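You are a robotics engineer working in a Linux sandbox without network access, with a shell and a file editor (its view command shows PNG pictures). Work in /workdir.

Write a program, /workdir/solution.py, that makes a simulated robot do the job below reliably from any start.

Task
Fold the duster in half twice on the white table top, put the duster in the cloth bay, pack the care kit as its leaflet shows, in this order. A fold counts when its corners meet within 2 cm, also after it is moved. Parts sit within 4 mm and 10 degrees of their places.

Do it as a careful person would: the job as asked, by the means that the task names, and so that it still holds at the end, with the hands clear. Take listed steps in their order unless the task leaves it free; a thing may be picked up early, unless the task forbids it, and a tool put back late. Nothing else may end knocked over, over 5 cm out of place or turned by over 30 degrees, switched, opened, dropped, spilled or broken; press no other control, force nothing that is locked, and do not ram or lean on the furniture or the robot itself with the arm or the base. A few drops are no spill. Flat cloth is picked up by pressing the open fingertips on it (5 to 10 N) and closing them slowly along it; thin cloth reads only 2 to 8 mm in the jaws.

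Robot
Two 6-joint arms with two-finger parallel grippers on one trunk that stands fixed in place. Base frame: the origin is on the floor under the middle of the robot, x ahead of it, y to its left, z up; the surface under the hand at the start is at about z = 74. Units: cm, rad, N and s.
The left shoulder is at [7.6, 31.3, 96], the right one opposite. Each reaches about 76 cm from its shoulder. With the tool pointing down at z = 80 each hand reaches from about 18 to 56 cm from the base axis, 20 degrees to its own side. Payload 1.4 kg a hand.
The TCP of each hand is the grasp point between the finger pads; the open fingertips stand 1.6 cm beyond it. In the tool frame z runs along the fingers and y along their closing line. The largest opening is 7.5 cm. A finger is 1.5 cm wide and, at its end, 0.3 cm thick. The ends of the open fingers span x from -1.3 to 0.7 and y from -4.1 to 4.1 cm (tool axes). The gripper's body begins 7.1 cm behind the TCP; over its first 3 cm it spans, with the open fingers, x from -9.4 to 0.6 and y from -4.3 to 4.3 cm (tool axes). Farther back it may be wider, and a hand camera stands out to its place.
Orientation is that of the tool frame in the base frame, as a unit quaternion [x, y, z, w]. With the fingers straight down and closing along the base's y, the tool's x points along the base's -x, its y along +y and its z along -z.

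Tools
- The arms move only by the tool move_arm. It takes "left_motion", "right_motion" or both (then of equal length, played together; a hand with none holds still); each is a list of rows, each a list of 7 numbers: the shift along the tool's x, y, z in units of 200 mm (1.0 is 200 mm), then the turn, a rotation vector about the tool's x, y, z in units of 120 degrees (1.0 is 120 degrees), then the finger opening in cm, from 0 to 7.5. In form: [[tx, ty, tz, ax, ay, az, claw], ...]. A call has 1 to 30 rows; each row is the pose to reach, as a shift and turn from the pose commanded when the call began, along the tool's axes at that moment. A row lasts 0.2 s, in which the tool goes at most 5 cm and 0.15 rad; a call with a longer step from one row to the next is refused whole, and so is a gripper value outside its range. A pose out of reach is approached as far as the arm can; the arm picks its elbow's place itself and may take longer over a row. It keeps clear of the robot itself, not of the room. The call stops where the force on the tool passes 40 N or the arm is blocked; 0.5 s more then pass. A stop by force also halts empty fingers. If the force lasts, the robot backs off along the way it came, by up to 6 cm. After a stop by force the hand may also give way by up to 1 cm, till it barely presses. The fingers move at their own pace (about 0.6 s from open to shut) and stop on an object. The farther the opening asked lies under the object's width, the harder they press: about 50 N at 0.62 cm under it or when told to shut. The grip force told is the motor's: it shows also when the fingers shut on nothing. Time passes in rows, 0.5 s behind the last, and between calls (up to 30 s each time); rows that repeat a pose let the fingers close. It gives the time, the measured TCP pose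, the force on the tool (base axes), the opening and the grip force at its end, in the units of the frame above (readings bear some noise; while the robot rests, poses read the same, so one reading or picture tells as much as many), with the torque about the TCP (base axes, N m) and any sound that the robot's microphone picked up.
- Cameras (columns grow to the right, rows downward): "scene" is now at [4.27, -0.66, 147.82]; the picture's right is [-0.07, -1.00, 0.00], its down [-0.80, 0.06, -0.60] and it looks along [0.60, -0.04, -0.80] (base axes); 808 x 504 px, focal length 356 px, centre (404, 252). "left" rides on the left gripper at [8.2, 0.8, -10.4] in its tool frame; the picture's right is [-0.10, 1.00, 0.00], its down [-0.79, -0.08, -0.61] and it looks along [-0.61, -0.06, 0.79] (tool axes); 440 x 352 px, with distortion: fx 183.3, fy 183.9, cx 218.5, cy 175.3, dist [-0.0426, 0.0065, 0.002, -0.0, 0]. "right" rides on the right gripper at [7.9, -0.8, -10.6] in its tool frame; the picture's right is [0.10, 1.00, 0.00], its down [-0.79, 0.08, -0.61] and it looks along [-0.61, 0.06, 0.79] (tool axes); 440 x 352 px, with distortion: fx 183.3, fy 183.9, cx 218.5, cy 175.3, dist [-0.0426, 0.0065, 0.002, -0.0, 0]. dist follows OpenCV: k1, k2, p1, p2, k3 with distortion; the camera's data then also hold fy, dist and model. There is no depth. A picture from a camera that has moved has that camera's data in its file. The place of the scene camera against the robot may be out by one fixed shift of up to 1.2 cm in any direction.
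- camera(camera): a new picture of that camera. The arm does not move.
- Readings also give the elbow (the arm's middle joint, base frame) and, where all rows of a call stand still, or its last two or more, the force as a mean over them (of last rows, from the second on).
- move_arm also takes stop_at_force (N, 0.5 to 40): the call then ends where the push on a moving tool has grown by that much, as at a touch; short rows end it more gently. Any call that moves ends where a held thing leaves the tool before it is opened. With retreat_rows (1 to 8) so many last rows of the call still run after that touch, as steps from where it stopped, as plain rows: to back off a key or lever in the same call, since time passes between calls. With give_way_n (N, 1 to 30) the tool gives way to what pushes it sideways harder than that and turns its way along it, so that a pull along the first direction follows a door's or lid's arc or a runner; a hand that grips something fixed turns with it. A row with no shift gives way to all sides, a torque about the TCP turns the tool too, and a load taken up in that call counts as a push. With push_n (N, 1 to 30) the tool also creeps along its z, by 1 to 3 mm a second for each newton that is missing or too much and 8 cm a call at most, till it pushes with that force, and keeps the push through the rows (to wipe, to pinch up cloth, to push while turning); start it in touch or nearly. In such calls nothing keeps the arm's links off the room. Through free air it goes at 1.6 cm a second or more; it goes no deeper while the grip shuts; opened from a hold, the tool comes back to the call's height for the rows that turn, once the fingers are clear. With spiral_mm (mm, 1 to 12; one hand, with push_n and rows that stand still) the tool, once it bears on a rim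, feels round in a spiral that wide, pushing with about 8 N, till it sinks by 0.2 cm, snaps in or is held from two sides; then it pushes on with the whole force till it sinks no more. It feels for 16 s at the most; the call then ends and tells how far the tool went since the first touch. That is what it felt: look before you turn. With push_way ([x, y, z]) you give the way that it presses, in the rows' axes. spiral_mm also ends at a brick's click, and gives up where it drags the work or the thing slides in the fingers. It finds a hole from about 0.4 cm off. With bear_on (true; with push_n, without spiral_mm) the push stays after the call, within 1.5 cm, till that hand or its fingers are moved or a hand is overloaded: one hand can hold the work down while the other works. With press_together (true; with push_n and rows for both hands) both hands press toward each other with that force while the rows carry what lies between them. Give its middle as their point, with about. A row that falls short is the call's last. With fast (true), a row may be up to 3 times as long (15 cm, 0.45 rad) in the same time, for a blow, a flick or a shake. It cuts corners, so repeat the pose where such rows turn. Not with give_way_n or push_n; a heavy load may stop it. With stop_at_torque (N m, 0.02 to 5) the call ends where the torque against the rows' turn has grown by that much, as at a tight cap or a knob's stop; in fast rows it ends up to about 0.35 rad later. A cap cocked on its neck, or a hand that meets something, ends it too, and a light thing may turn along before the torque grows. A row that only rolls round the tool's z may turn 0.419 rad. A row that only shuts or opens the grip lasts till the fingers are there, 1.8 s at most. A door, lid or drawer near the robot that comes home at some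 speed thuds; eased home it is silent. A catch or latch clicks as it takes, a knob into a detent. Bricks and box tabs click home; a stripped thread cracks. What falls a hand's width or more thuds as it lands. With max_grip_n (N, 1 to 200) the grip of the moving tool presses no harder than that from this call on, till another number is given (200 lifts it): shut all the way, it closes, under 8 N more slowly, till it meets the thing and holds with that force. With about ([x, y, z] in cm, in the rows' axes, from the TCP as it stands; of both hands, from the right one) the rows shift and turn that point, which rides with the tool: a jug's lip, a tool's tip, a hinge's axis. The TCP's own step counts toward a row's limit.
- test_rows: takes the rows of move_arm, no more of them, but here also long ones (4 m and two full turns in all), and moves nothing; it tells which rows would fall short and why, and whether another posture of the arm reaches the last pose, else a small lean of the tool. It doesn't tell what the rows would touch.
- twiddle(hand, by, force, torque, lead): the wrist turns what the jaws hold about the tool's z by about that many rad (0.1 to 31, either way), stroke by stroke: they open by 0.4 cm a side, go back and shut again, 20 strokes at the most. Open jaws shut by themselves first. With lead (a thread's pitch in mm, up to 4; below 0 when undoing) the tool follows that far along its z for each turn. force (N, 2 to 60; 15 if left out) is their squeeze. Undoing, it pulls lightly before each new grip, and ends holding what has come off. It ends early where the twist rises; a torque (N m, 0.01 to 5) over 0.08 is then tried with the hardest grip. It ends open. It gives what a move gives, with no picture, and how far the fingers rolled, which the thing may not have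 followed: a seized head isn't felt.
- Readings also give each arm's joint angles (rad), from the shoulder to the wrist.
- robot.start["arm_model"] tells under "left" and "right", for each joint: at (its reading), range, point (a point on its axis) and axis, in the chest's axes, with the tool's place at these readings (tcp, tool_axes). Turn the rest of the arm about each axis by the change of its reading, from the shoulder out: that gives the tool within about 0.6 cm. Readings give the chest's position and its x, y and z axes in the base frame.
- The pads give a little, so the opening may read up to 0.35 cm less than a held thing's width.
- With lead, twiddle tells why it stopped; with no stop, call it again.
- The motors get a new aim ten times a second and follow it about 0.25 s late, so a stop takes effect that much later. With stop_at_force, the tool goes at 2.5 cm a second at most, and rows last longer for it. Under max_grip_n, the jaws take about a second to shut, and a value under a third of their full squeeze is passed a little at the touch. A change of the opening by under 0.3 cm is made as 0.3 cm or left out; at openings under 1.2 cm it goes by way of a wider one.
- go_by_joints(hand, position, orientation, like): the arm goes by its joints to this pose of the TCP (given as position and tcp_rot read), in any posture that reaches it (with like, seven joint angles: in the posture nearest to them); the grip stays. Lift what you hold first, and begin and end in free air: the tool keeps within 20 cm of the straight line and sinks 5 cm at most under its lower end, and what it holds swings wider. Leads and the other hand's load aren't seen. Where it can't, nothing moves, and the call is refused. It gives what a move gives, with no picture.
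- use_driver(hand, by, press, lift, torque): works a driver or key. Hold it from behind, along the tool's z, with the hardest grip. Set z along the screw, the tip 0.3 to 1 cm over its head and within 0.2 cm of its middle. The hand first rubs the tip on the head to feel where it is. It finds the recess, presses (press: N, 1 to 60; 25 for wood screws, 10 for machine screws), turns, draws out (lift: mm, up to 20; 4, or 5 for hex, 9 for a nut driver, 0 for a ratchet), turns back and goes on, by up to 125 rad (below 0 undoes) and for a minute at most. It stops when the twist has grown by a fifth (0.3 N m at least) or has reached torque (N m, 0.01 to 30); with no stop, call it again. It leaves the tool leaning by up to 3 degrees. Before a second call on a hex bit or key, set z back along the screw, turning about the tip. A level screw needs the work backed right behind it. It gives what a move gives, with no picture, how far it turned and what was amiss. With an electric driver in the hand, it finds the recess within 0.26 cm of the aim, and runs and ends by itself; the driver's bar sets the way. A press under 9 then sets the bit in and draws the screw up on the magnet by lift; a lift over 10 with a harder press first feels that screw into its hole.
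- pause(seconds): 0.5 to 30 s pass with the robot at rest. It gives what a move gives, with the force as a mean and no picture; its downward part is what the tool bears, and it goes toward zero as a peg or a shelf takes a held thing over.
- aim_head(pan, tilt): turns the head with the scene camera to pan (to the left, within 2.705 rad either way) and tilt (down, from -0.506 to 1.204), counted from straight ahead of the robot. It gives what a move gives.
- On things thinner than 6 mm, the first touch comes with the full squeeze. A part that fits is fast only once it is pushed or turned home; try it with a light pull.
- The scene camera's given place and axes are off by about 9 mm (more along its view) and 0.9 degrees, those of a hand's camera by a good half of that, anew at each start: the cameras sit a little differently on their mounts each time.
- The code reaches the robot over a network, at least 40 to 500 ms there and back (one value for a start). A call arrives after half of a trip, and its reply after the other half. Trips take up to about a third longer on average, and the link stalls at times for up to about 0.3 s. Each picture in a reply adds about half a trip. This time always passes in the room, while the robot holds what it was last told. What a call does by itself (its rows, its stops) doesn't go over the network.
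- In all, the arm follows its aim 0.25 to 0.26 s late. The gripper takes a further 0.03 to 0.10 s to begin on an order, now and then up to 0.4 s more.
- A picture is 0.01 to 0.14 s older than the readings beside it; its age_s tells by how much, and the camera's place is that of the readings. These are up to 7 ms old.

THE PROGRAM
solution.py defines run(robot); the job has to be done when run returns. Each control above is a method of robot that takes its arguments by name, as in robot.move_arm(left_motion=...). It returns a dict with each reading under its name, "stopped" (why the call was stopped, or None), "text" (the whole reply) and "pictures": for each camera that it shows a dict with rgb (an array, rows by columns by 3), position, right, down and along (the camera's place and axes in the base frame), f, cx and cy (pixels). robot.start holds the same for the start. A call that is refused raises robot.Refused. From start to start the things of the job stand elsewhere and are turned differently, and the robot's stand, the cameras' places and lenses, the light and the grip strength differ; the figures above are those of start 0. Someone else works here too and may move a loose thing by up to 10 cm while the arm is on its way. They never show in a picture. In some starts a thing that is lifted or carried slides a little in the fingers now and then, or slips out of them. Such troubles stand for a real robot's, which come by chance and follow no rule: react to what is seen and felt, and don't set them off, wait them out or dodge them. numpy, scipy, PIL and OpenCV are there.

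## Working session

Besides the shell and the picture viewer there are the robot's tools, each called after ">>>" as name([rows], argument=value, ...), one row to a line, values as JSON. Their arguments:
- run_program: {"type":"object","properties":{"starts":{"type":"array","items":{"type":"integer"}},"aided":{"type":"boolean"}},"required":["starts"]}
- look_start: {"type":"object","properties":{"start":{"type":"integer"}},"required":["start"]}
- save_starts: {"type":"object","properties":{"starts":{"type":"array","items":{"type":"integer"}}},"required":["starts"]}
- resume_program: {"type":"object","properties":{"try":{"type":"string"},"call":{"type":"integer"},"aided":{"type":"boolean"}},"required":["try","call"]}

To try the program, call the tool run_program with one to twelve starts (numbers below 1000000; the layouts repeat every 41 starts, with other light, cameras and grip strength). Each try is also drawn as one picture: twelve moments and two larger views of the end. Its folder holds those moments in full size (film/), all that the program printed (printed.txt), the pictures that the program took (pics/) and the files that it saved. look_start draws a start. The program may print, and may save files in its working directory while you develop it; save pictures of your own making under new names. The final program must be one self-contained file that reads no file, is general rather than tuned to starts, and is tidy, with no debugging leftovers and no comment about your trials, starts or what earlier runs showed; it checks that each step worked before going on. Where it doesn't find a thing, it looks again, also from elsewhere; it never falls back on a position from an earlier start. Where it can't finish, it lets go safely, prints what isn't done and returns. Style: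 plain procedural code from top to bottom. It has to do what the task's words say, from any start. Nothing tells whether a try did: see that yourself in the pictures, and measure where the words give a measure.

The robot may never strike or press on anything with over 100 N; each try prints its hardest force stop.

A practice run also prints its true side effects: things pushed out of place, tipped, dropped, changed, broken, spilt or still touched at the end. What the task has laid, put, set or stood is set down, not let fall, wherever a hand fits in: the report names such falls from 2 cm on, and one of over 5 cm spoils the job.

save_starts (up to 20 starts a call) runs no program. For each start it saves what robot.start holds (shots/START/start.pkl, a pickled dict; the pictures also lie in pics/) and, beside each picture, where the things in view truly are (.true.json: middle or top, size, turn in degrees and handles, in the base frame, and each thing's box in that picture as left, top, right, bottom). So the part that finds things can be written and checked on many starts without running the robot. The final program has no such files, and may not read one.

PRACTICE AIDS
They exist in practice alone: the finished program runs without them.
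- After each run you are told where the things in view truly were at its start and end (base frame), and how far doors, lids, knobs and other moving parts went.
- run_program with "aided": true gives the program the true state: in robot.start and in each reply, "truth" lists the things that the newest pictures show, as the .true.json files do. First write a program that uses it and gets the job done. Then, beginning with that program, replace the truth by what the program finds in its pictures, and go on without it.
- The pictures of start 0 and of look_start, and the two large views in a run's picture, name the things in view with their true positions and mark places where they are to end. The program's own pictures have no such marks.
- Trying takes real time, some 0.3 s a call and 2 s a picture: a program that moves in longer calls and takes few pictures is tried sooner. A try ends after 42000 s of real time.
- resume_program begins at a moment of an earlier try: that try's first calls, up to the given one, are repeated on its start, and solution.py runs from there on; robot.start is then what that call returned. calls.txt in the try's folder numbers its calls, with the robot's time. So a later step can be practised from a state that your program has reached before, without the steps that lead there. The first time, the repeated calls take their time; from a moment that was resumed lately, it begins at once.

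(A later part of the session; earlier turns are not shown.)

```bash
cd /workdir/dev; cat d_parts.py | sed -n 340,680p
```

```text
def carry(plan, held, goal):
    """Carries the part till it is at the pose goal. Tells whether it is still in the hand."""
    hand, name = plan["hand"], plan["name"]
    S["parts"].pop(name, None)
    load = placed(PARTS[name]["edges"][0][::4], held)
    for _ in range(2):
        if go_over(hand, chain(goal, inverse(held)), load) and holds(plan):
            return True
        if not holds(plan):
            break
    S["lost at"] = S["pose"][hand][0]
    return False


def stand(plan, held):
    """Carries the part to its goal on the table and sets it down."""
    hand, name, goal = plan["hand"], plan["name"], plan["goal"]
    if not carry(plan, held, raised(goal, 2.0)):
        return False
    held = in_hand(plan, look(hand), held)
    travel({hand: [chain(raised(goal, height), inverse(held)) for height in (1.0, 0.4, 0.0, -0.3)]}, step=1.0)
    st(hand, "stood")  # DEV
    S["parts"][name] = (at(chain(S["pose"][hand], held)[0], goal[0][2]), goal[1])
    let_go_of(plan)
    return True


def shift_part(hand, name, wanted, allowed):
    """Stands the part elsewhere, first moving a part that is in the way. Tells whether there was a way to try."""
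    pitches = (-45, -30, -15, 0, 10, 20, 30, 40, 48, 53, 57, 58.5, 63)
    goals = standing_places(name, hand, wanted, allowed)
    plan = plan_move(hand, name, goals, pitches)
    loose = [other for other in S["parts"] if other != name and other not in S["packed"]]
    unhindered = plan or plan_move(hand, name, goals, pitches, loose)
    if plan is None and unhindered:
        cloud, spot = placed(hand_points(OPEN), tool_on(unhindered["start"], unhindered["grasp"])), S["parts"][name][0]
        for other in sorted(loose, key=lambda other: distances(cloud, obstacles()[other]).min())[:3]:
            goals = standing_places(other, hand, S["table"] + [-15, 48], lambda spots: (
                np.linalg.norm(spots[:, None] - cloud[::8, :2], axis=2).min(1) > 8) & (spots[:, 1] > spot[1]))
            plan = plan or plan_move(hand, other, goals, pitches)
    if plan is None:
        return False
    if hand == "left" and S["aim"]["right"][0][1] > -25 or hand == "right" and S["aim"]["left"][0][1] < 45:
        park(other_hand(hand))
    print("shift", hand, plan["name"], "pitch %.0f cost %.2f" % (np.degrees(plan["pitch"]), plan["cost"]), plan["start"][0], plan["goal"][0])  # DEV
    held = take(plan)
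    if held is None or not stand(plan, held):
        put_back(plan, held) if held is not None and holds(plan) else locate(plan["name"])
    return True


# ---------------------------------------------------------------- packing

POCKET_PITCHES = (0, 5, 10, 15, 20, -8, -15)
LAST_BIT = 1.05


def pocket_pose(name):
    x, y = ROUND_POCKETS[name][:2] if name in ROUND_POCKETS else (FRONT_ROW_X, S["stick pockets"].get(name, 0.0))
    seat = np.array([x, y, FLOOR_Z + PARTS[name]["size"][2] / 2])
    return chain(S["caddy"], (seat, rot([0, 0, math.pi / 2])))


def pocket_goals(name):
    """The part's poses in its pocket; for want of room it may be let go to slide down the last bit by itself."""
    return [(0.5 * short, raised(pose, short)) for pose in variants(name, pocket_pose(name))
            for short in ((0.0, LAST_BIT) if name in STICKS else (0.0,))]


def pockets_in_reach(shift):
    """Whether, with the caddy shifted so, the right hand could set each part in next to the earlier ones."""
    actual = {key: S[key] for key in ("caddy", "parts")}
    S.update(caddy=(S["caddy"][0] + at(shift, 0), S["caddy"][1]), parts={})
    for name in PARTS:
        grasps = (grasp_of(name, pitch, crosswise) for pitch in np.radians(POCKET_PITCHES)
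                  for crosswise in ((0, 1) if name == "cork" else (0,)))
        if not any(easiest("right", pocket_goals(name), grasp, width + 0.8, obstacles()) for grasp, width in grasps):
            print("pocket out of reach", name, shift)  # DEV
            break
        S["parts"][name] = pocket_pose(name)
    all_in = len(S["parts"]) == len(PARTS)
    S.update(actual)
    return all_in


def locate_caddy():
    """Finds the caddy anew; the packed parts have gone along with it."""
    park("right")
    views = [look("scene")]
    score, pose = find_caddy(views)
    if score < SEEN or norm(pose[0] - S["caddy"][0]) > 0.5:
        spot = (S["caddy"] if score < SEEN else pose)[0]
        score, pose = find_caddy(views + overviews(spot, "right"))
        if score < SEEN:
            raise Failed("the caddy is not to be found")
        S["caddy"] = pose
        S["parts"].update({name: pocket_pose(name) for name in S["packed"]})
    print("caddy", score, pose[0], np.degrees(rotvec(pose[1])[2]), S["truth"].get("care kit caddy", {}).get("centre"))  # DEV


def push_caddy(wall, towards, yaw, pitch, distance):
    """Pushes on a point of the caddy's wall with both open fingertips; wall, towards and yaw are in its frame."""
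    R, way = S["caddy"][1] @ tool(yaw, pitch), S["caddy"][1] @ at(heading(towards), 0)
    fingers = finger_points(OPEN, 1)[:16] @ R.T
    touch = placed(at(wall, 1.4), S["caddy"]) - way * (fingers @ way).max() - UP * fingers[:, 2].min()
    S["grip"]["right"] = OPEN
    if go_over("right", (touch - 1.2 * way + UP * 4, R)):
        straight("right", touch - 1.2 * way, step=1.5)
        straight("right", touch + way * distance, step=0.6)
        behind = float((S["aim"]["right"][0] - S["pose"]["right"][0]) @ way)
        straight("right", touch + way * (distance + min(behind + 0.2, 2.2)), step=0.4, rest=1)
        st("right", "pushed")  # DEV
        straight("right", S["pose"]["right"][0] - 1.3 * way, step=1.0)
    locate_caddy()


def slide_caddy_sideways(y):
    for _ in range(3):
        by = y - S["caddy"][0][1]
        if abs(by) > 1.2:
            side = math.copysign(1, by)
            push_caddy((0, -side * CADDY_HALF[1]), side * math.pi / 2, -math.pi / 2, 0.0 if by > 0 else 0.6, abs(by))


def bring_pockets_in_reach():
    """Where the front pockets lie too close to the robot, pushes the empty caddy a little way off."""
    shifts = [(0, 0), (1.5, 0), (3, 0)] + [(3, -aside) for aside in (2.5, 5, 7.5, 10, 12.5)]
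    ahead, aside = next((shift for shift in shifts if pockets_in_reach(np.array(shift) - [0.7, 0])), shifts[-1])
    print("shift caddy", ahead, aside)  # DEV
    slide_caddy_sideways(S["caddy"][0][1] + aside)
    if ahead:
        push_caddy((BAY_X + BAY_HALF, 0), 0.0, 0.0, 0.6, ahead)


def read_labels(views):
    """Which stick belongs in which pocket, from the colours of the labels in front of the pockets."""
    spots = placed(np.array([[LABEL_X, y, FOAM_Z] for y in STICK_POCKETS_Y]), S["caddy"])
    votes = np.zeros((4, 4))
    for view in views:
        pixels = project(view, spots)
        votes += [sample(likeness(view, stick), pixels) * sample(view["free"], pixels, 0) for stick in STICKS]
    print("labels", votes)  # DEV
    return {STICKS[i]: STICK_POCKETS_Y[j] for i, j in zip(*linear_sum_assignment(-votes))}


def leaving_out(view, clouds):
    """The same picture without what these clouds of points cover."""
    covered = np.zeros_like(view["free"])
    for points in clouds:
        ahead = points[(points - view["pose"][0]) @ view["pose"][1][:, 2] > 1.0]
        if len(ahead):
            cv2.fillPoly(covered, [cv2.convexHull(np.int32(project(view, ahead) + 0.5))], 1)
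    return dict(view, free=view["free"] * (1 - cv2.dilate(covered, np.ones((7, 7), np.uint8))))


def above_foam(name):
    return upper_part(PARTS[name], FOAM_Z - FLOOR_Z - PARTS[name]["size"][2] / 2 - 0.1)


def packed_clouds():
    return [placed(above_foam(name)["edges"][0], S["parts"][name]) for name in S["packed"]]


def unhidden(view, point):
    """The same picture without the packed parts that stand nearer to the camera than this point."""
    eye = view["pose"][0][:2]
    return leaving_out(view, [cloud for cloud in packed_clouds() if norm(cloud.mean(0)[:2] - eye) < norm(point[:2] - eye) - 1])


def caddy_from(view):
    """The caddy's pose as this close picture shows it, or None if it is no longer there."""
    def support_of(pose):
        return support(CADDY, [view], pose[0][None], pose[1], shaded=True)[0]

    p, R = S["caddy"]
    places = np.array([p + at(shift, z) for shift in grid((-1.6, -1.6), (1.6, 1.6), 0.2) for z in (-0.35, 0.0, 0.35)])
    likely = places[np.argsort(-support(CADDY, [view], places, R, shaded=True))[:4]]
    pose = max((fit_pose(CADDY, [view], (place, R), [0.5, 0.5, 0.2, 0.004, 0.004, 0.015], (7, 4, 2, 1.5))
                for place in (p, *likely)), key=support_of)
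    print("caddy_from %.2f" % support_of(pose))  # DEV
    return pose if support_of(pose) > 0.25 else None


def height_in_pocket(name, view):
    """How far above its seat the picture shows the part in its pocket, or None if it is not there."""
    view = unhidden(view, pocket_pose(name)[0])
    p, R = chain(caddy_from(leaving_out(view, packed_clouds())) or S["caddy"], chain(inverse(S["caddy"]), pocket_pose(name)))
    heights = np.arange(-0.3, 3.0, 0.15)
    scores = np.max([support(above_foam(name), [view], p + [x, y, 0] + heights[:, None] * UP, R, shaded=True)
                     for x, y in grid((-0.1, -0.1), (0.1, 0.1), 0.1)], 0) - 0.05 * np.maximum(heights - 0.3, 0)
    print("in pocket", name, "%.2f at %.2f" % (scores.max(), heights[scores.argmax()]), "low %.2f" % scores[:6].max())  # DEV
    keep(view, name + "_in", shapes=[(above_foam(name), (p + heights[scores.argmax()] * UP, R))])  # DEV
    return heights[scores.argmax()] if scores.max() > 0.15 else None


# The way of a part's lowest corner into the pocket's corner: two shifts, the height over the foam, the share of tilt.
ENTRY = [(-0.25, -0.25, 0.7, 1), (-0.25, -0.25, 0.3, 1), (-0.25, -0.25, 0.0, 1), (-0.25, -0.25, -0.3, 1), (-0.25, -0.25, -0.5, 1),
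         (0.0, -0.25, -0.55, 1), (0.3, -0.25, -0.55, 1), (0.6, -0.2, -0.55, 1), (0.45, 0.1, -0.6, 1),
         (0.35, 0.4, -0.6, 1), (0.3, 0.65, -0.65, 1), (0.3, 0.45, -0.8, 0.9), (0.3, 0.3, -1.0, 0.7),
         (0.2, 0.2, -1.2, 0.45), (0.1, 0.1, -1.4, 0.2), (0, 0, -1.6, 0), (0, 0, -1.6, 0)]


def entry_way(name, goal, lean):
    """The part's poses on the way into the pocket: tilted towards lean, its low corner is guided by the walls."""
    size = PARTS[name]["size"]
    corner = at(lean * size[:2] * (0.35 if PARTS[name]["round"] else 0.5), -size[2] / 2)
    tilt = np.cross(UP, at(lean * np.maximum(0.28 / size[:2], 0.05), 0))
    return [chain(goal, (corner + at(lean * [a, b], FOAM_Z - FLOOR_Z + height) - rot(tilt * share) @ corner,
                         rot(tilt * share))) for a, b, height, share in ENTRY]


def leans_for(plan, held, goal):
    """The sides towards which the hand has room to tilt the part, the best first."""
    hand, things, ranked = plan["hand"], obstacles((plan["name"],)), []
    for lean in np.array([(1, 1), (-1, -1), (1, -1), (-1, 1)]):
        way = [chain(pose, inverse(held)) for pose in entry_way(plan["name"], goal, lean)[::3]]
        room = min(clearance(placed(hand_points(plan["width"]), pose), things) for pose in way)
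        if room > 0.2 and min(margin(hand, *pose) for pose in way) > 0.02 and accepted({hand: way[1:4]}):
            ranked.append((-min(room, 1.0), len(ranked), lean))
    print("leans", ranked)  # DEV
    return [lean for _, _, lean in sorted(ranked)] or [np.zeros(2)]


def line_up(plan, held, seat, lean):
    """Brings the part to the start of its way in by the hand's camera. Gives the tool's way and the part's hold."""
    hand, name = plan["hand"], plan["name"]
    held = in_hand(plan, look(hand), held)
    for _ in range(4):
        view = look(hand)
        caddy = caddy_from(leaving_out(view, packed_clouds() + [placed(PARTS[name]["edges"][0], chain(view["tool"], held))]))
        if caddy is None:
            return None, held
        way = [chain(pose, inverse(held)) for pose in entry_way(name, chain(caddy, seat), lean)]
        off = np.append(way[0][0] - view["tool"][0], rotvec(way[0][1] @ view["tool"][1].T))
        keep(view, name + "_servo", shapes=[(CADDY, caddy), (PARTS[name], chain(view["tool"], held))], k=2)  # DEV
        T = S["truth"]  # DEV
        if TN[name] in T and "care kit caddy" in T:  # DEV
            print("servo", name, off[:3], np.degrees(off[3:]), "caddy", caddy[0] - S["caddy"][0], "err", np.array(T[TN[name]]["centre"]) - T["care kit caddy"]["centre"] + [0, 0, 1.7] - chain(view["tool"], held)[0] + caddy[0], T["care kit caddy"]["centre"])  # DEV
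        if norm(off[:3] * [1, 1, 0.5]) < 0.18 and norm(off[3:]) < 0.025:
            break
        straight(hand, *nudged(S["aim"][hand], off))
    return way, held


def insert(plan, held):
    """Carries the part over its pocket and sets it in. Tells whether it is in; if not, it may still be held."""
    hand, name, depth = plan["hand"], plan["name"], FOAM_Z - FLOOR_Z
    goal = (pocket_pose(name)[0], plan["goal"][1])
    seat, rest = chain(inverse(S["caddy"]), goal), LAST_BIT - (plan["goal"][0] - goal[0])[2]
    if not carry(plan, held, raised(goal, depth + 1.6)):
        return False
    for lean in (leans_for(plan, held, goal) * 6)[:6]:
        way, held = line_up(plan, held, seat, lean)
        if way is None:
            break
        lag = 0.5 * (S["aim"][hand][0] - S["pose"][hand][0])
        play(rows_through([{hand: (p + lag, R, 0.0)} for p, R in way[1:]]))
        above = S["pose"][hand][0][2] - way[-1][0][2]
        st(hand, "entered %s %.2f" % (lean, above))  # DEV
        if holds(plan) and above < 0.7:
            if rest > 0.5:
                straight(hand, *raised(S["aim"][hand], -rest - 0.45), step=0.5, rest=1)
                st(hand, "home %.2f" % (S["pose"][hand][0][2] - way[-1][0][2] + rest))  # DEV
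            let_go_of(plan, 0.9)
            return True
        if not holds(plan):
            S["lost at"] = S["pose"][hand][0]
            break
        straight(hand, *raised(way[-1], 3.2))
    return False


def put_back(plan, held):
    """Stands a part that could not be brought to its goal on free table."""
    hand, name = plan["hand"], plan["name"]
    goals = standing_places(name, hand, S["pose"][hand][0][:2], lambda spots: spots[:, 1] > S["caddy"][0][1])
    choice = easiest(hand, goals, plan["grasp"], plan["width"] + 0.8, obstacles((name,)))
    if choice is None or not stand(dict(plan, goal=choice[1]), held):
        if holds(plan):
            raise Failed(f"there is no way to set the part '{name}' down")
        locate(name)


def handy(spots):
    """Which of these spots the right hand reaches with its fingers straight down."""
    return (np.linalg.norm(spots - BASE["right"][:2], axis=1) < 46) & (spots[:, 1] > S["caddy"][0][1])


def pack(name):
    """Gets the part into its pocket; the left hand first passes it over where the right one cannot reach it."""
    relay = np.array([max(30.0, S["table"][0] - 27), -8.0])
    for _ in range(10):
        park("left")
        if S["aim"]["right"][0][1] > S["caddy"][0][1] + 12:
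            park("right")
        check_parts()
        if name not in S["parts"]:
            locate(name)
        plan = plan_move("right", name, pocket_goals(name), POCKET_PITCHES)
        if plan is None:
            hands = ("left", "right") if S["parts"][name][0][1] > 3 else ("right", "left")
            if not any(shift_part(hand, name, relay - [0, 8 * (hand == "right")], handy) for hand in hands):
                locate(name)
            continue
        print("insert", name, "pitch %.0f cost %.2f" % (np.degrees(plan["pitch"]), plan["cost"]), plan["start"][0], np.degrees(angle_of(-chain(plan["goal"], plan["grasp"])[1][:, 0])).round(), plan["goal"][0][2] - pocket_pose(name)[0][2])  # DEV
        held = take(plan)
        if held is not None and insert(plan, held):
            height = height_in_pocket(name, look("right"))
            if height is None:
                heights = [height_in_pocket(name, view) for view in overviews(pocket_pose(name)[0], "right")]
                height = min((height for height in heights if height is not None), default=None)
            S["parts"][name] = raised(pocket_pose(name), height or 0.0)
            if height is not None and height < 0.7:
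                S["parts"][name] = pocket_pose(name)
                S["packed"].append(name)
                return
            if height is None:
                locate(name)
        elif held is not None and holds(plan):
            put_back(plan, held)
            locate_caddy()
        else:
            locate(name)
    raise Failed(f"the part '{name}' is not in its pocket")


def survey_things(views):
    """Finds the caddy, the table and the parts in the survey's pictures."""
    views = [studied(view) for view in views]
    score, S["caddy"] = find_caddy([view for view in views if view["name"] != "left"])
    if score < SEEN:
        raise Failed("the caddy is not to be found")
    S.update(table=find_table(views[0]), parts={}, packed=[], shown={}, duster=None)
    S["stick pockets"] = read_labels([view for view in views if view["name"] == "right"])
    print("caddy", score, S["caddy"][0], "table", S["table"], S["stick pockets"])  # DEV
    for name in PARTS:
        score, pose = search_part(name, [view for view in views if view["name"] != "right"], stands=True)
        if score > SEEN:
            S["parts"][name] = pose
        if score < 0.45:
            attempt(f"finding the part '{name}'", locate, name)
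```

```bash
cd /workdir/dev; wc -l a_core.py b_cal.py c_see.py d_parts.py e_cloth.py f_run.py l2.py; ls /workdir/runs | tail -15
```

```text
   406 a_core.py
   155 b_cal.py
   304 c_see.py
   680 d_parts.py
   980 e_cloth.py
   111 f_run.py
    25 l2.py
  2661 total
181_start3
182_start3
183_start3
184_start0
184_start10
184_start12
184_start15
184_start19
184_start2
184_start22
184_start25
184_start28
184_start4
184_start6
184_start8
```

```bash
cd /workdir/dev; cat f_run.py l2.py
```

```text
# ---------------------------------------------------------------- the job

CLOTH_STEPS = 90


def start_again(outline):
    """Forgets the folds that have gone wrong, and notes a place where the duster has a free corner."""
    middle, angle, length, width = rectangle_of(outline)
    print("REJECTED", S["folds"], dists())  # DEV
    if S["folds"] == 1:
        S["trailing"] = middle + left_of(heading(angle)) * width / 2 - heading(angle) * length / 2
    else:
        S["trailing"] = open_corner(outline)["tip"]
    was_strip = S["folds"] == 1 and abs(angle) > 1.1 and length > 27 and width < 18
    S.update(folds=0, chance=0.0)
    if was_strip:
        unfold(outline)


def work_on_duster(outline, losses):
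    """Makes the next step with the duster as it lies. Tells whether it lies folded in the bay."""
    folds, (middle, angle, _, _) = S["folds"] * (losses < 4 and not S["askew"]), rectangle_of(outline)
    if folds == 3 and is_in_bay(outline) and is_square(outline) and layers_meet({"right": open_corner(outline)}, 2.0):
        return True
    if folds == 2 and is_square(outline) and is_beside_bay(outline):
        stow(outline)
    elif folds == 2 and is_square(outline) and layers_meet({"left": open_corner(outline)}, 2.1):
        slide_to_bay(outline)
    elif folds == 1 and is_strip(outline):
        (turn_strip if abs(angle) > 0.2 or middle[0] < 47 else second_fold)(outline)
    elif S["folds"]:
        start_again(outline)
    else:
        S["chance"] = min(S["chance"] + 0.5, 5.0)
        spread_more(outline, S["chance"] + 4 * losses)
    return False


def fold_and_stow():
    """Works on the duster, looking at it before each step, till it lies folded in the bay."""
    S.update({"dice": np.random.default_rng(0), "folds": 0, "askew": False, "chance": 0.0, "last step": "", "trailing": S["zone"]})
    losses = 0
    for _ in range(CLOTH_STEPS):
        try:
            withdraw()
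            outline = see_cloth("loop")
            note_duster(outline)
            each_round(outline)  # DEV
            if work_on_duster(outline, losses):
                S["duster"] = None
                return
            losses = 0
        except LostHold:
            lost()  # DEV
            lay_aside()
            losses += 1
    raise Failed("the duster does not lie folded in the cloth bay")


def get_ready():
    """Finds everything and makes room for the work."""
    survey_things(calibrate())
    S["caddy's first y"] = S["caddy"][0][1]
    choose_zone()
    park(*SIDE)
    note_duster(see_cloth())
    bring_pockets_in_reach()
    park(*SIDE)


def put_caddy_back():
    slide_caddy_sideways(S["caddy's first y"])


def free_hands():
    """After a step that could not be finished: lowers what a hand still holds till it rests, lets go and withdraws."""
    note(S["robot"].pause(seconds=0.5))
    resync(*SIDE)
    for hand in SIDE:
        if gap(hand) > S["grip"][hand] + 0.07 and S["last"][hand + "_gripper_force"] > 8:
            straight(hand, at(S["aim"][hand][0], TABLE_Z + 3), step=0.5, stop_at_force=6)
            set_grip([hand], [min(gap(hand) + 2, OPEN)] * 4)
            straight(hand, *raised(S["aim"][hand], 8.0))
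    park(*SIDE)


def attempt(what, step, *arguments):
    """Makes a step of the job. If it fails, frees the hands and says so. Tells whether it is done."""
    try:
        step(*arguments)
        return True
    except (Failed, S["robot"].Refused) as reason:
        print(f"Not done: {what} ({reason}).")
        free_hands()
        return False


def run(robot):
    begin(robot)
    if not attempt("the whole job", get_ready):
        return
    attempt("making room for the duster", clear_zone)
    attempt("folding the duster and putting it in the cloth bay", fold_and_stow)
    for name in 2 * list(PARTS):
        if name not in S["packed"]:
            attempt(f"packing the part '{name}'", pack, name)
    attempt("putting the caddy back", put_caddy_back)
    park(*SIDE)
    print("In the cloth bay:", "the folded duster." if S["duster"] is None else "nothing.", "Packed:", ", ".join(S["packed"]))

def lost():
    import traceback, sys
    print('LOST', gap('left'), gap('right'), [f.name for f in traceback.extract_tb(sys.exc_info()[2])][1:])

def each_round(outline):
    pickle.dump((outline, tr(), gauge()), open('o%03d.pkl' % _N[0], 'wb'))
    _, angle, _, _ = rectangle_of(outline)
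    if S['last']['time'] > S.setdefault('limit', S['last']['time'] + LIMIT) + 300 * (S['folds'] > 0 and not S['askew']): raise Failed('time')
    if S['folds'] == 1 and abs(angle) <= 0.2: print('TURNED', strip_err(heading(angle + math.pi / 2))); mark('turned%d' % _N[0])
    if S['folds'] == 2: mark('packet%d' % _N[0]); print('PACKET')
    if S['folds'] == 3: mark('bay%d' % _N[0]); q = in_caddy_frame(outline) - [BAY_X, 0]; print('INBAY', is_in_bay(outline), q.min(0), q.max(0))

def checked(hand, view, corners, seen, tip):
    S['far'] = corners
    if S['folds'] == 1: S.pop('layers', None)
    sample_view(view, 'chk%d%s' % (S['folds'], hand), heading(S.get('open corner', 0) - math.pi / 4))
    print('MEASURE', S['folds'], hand, seen and '%.1f %.1f' % (norm(tip - seen['tip']), norm(tip - corners[hand]['tip'])))

def oracle(meet):
    if S['folds'] == 1: print('FOLDED', strip_err(heading(0)), meet)
    print('VERDICT', S['folds'], meet, dists())
    return meet

LIMIT = 850
```

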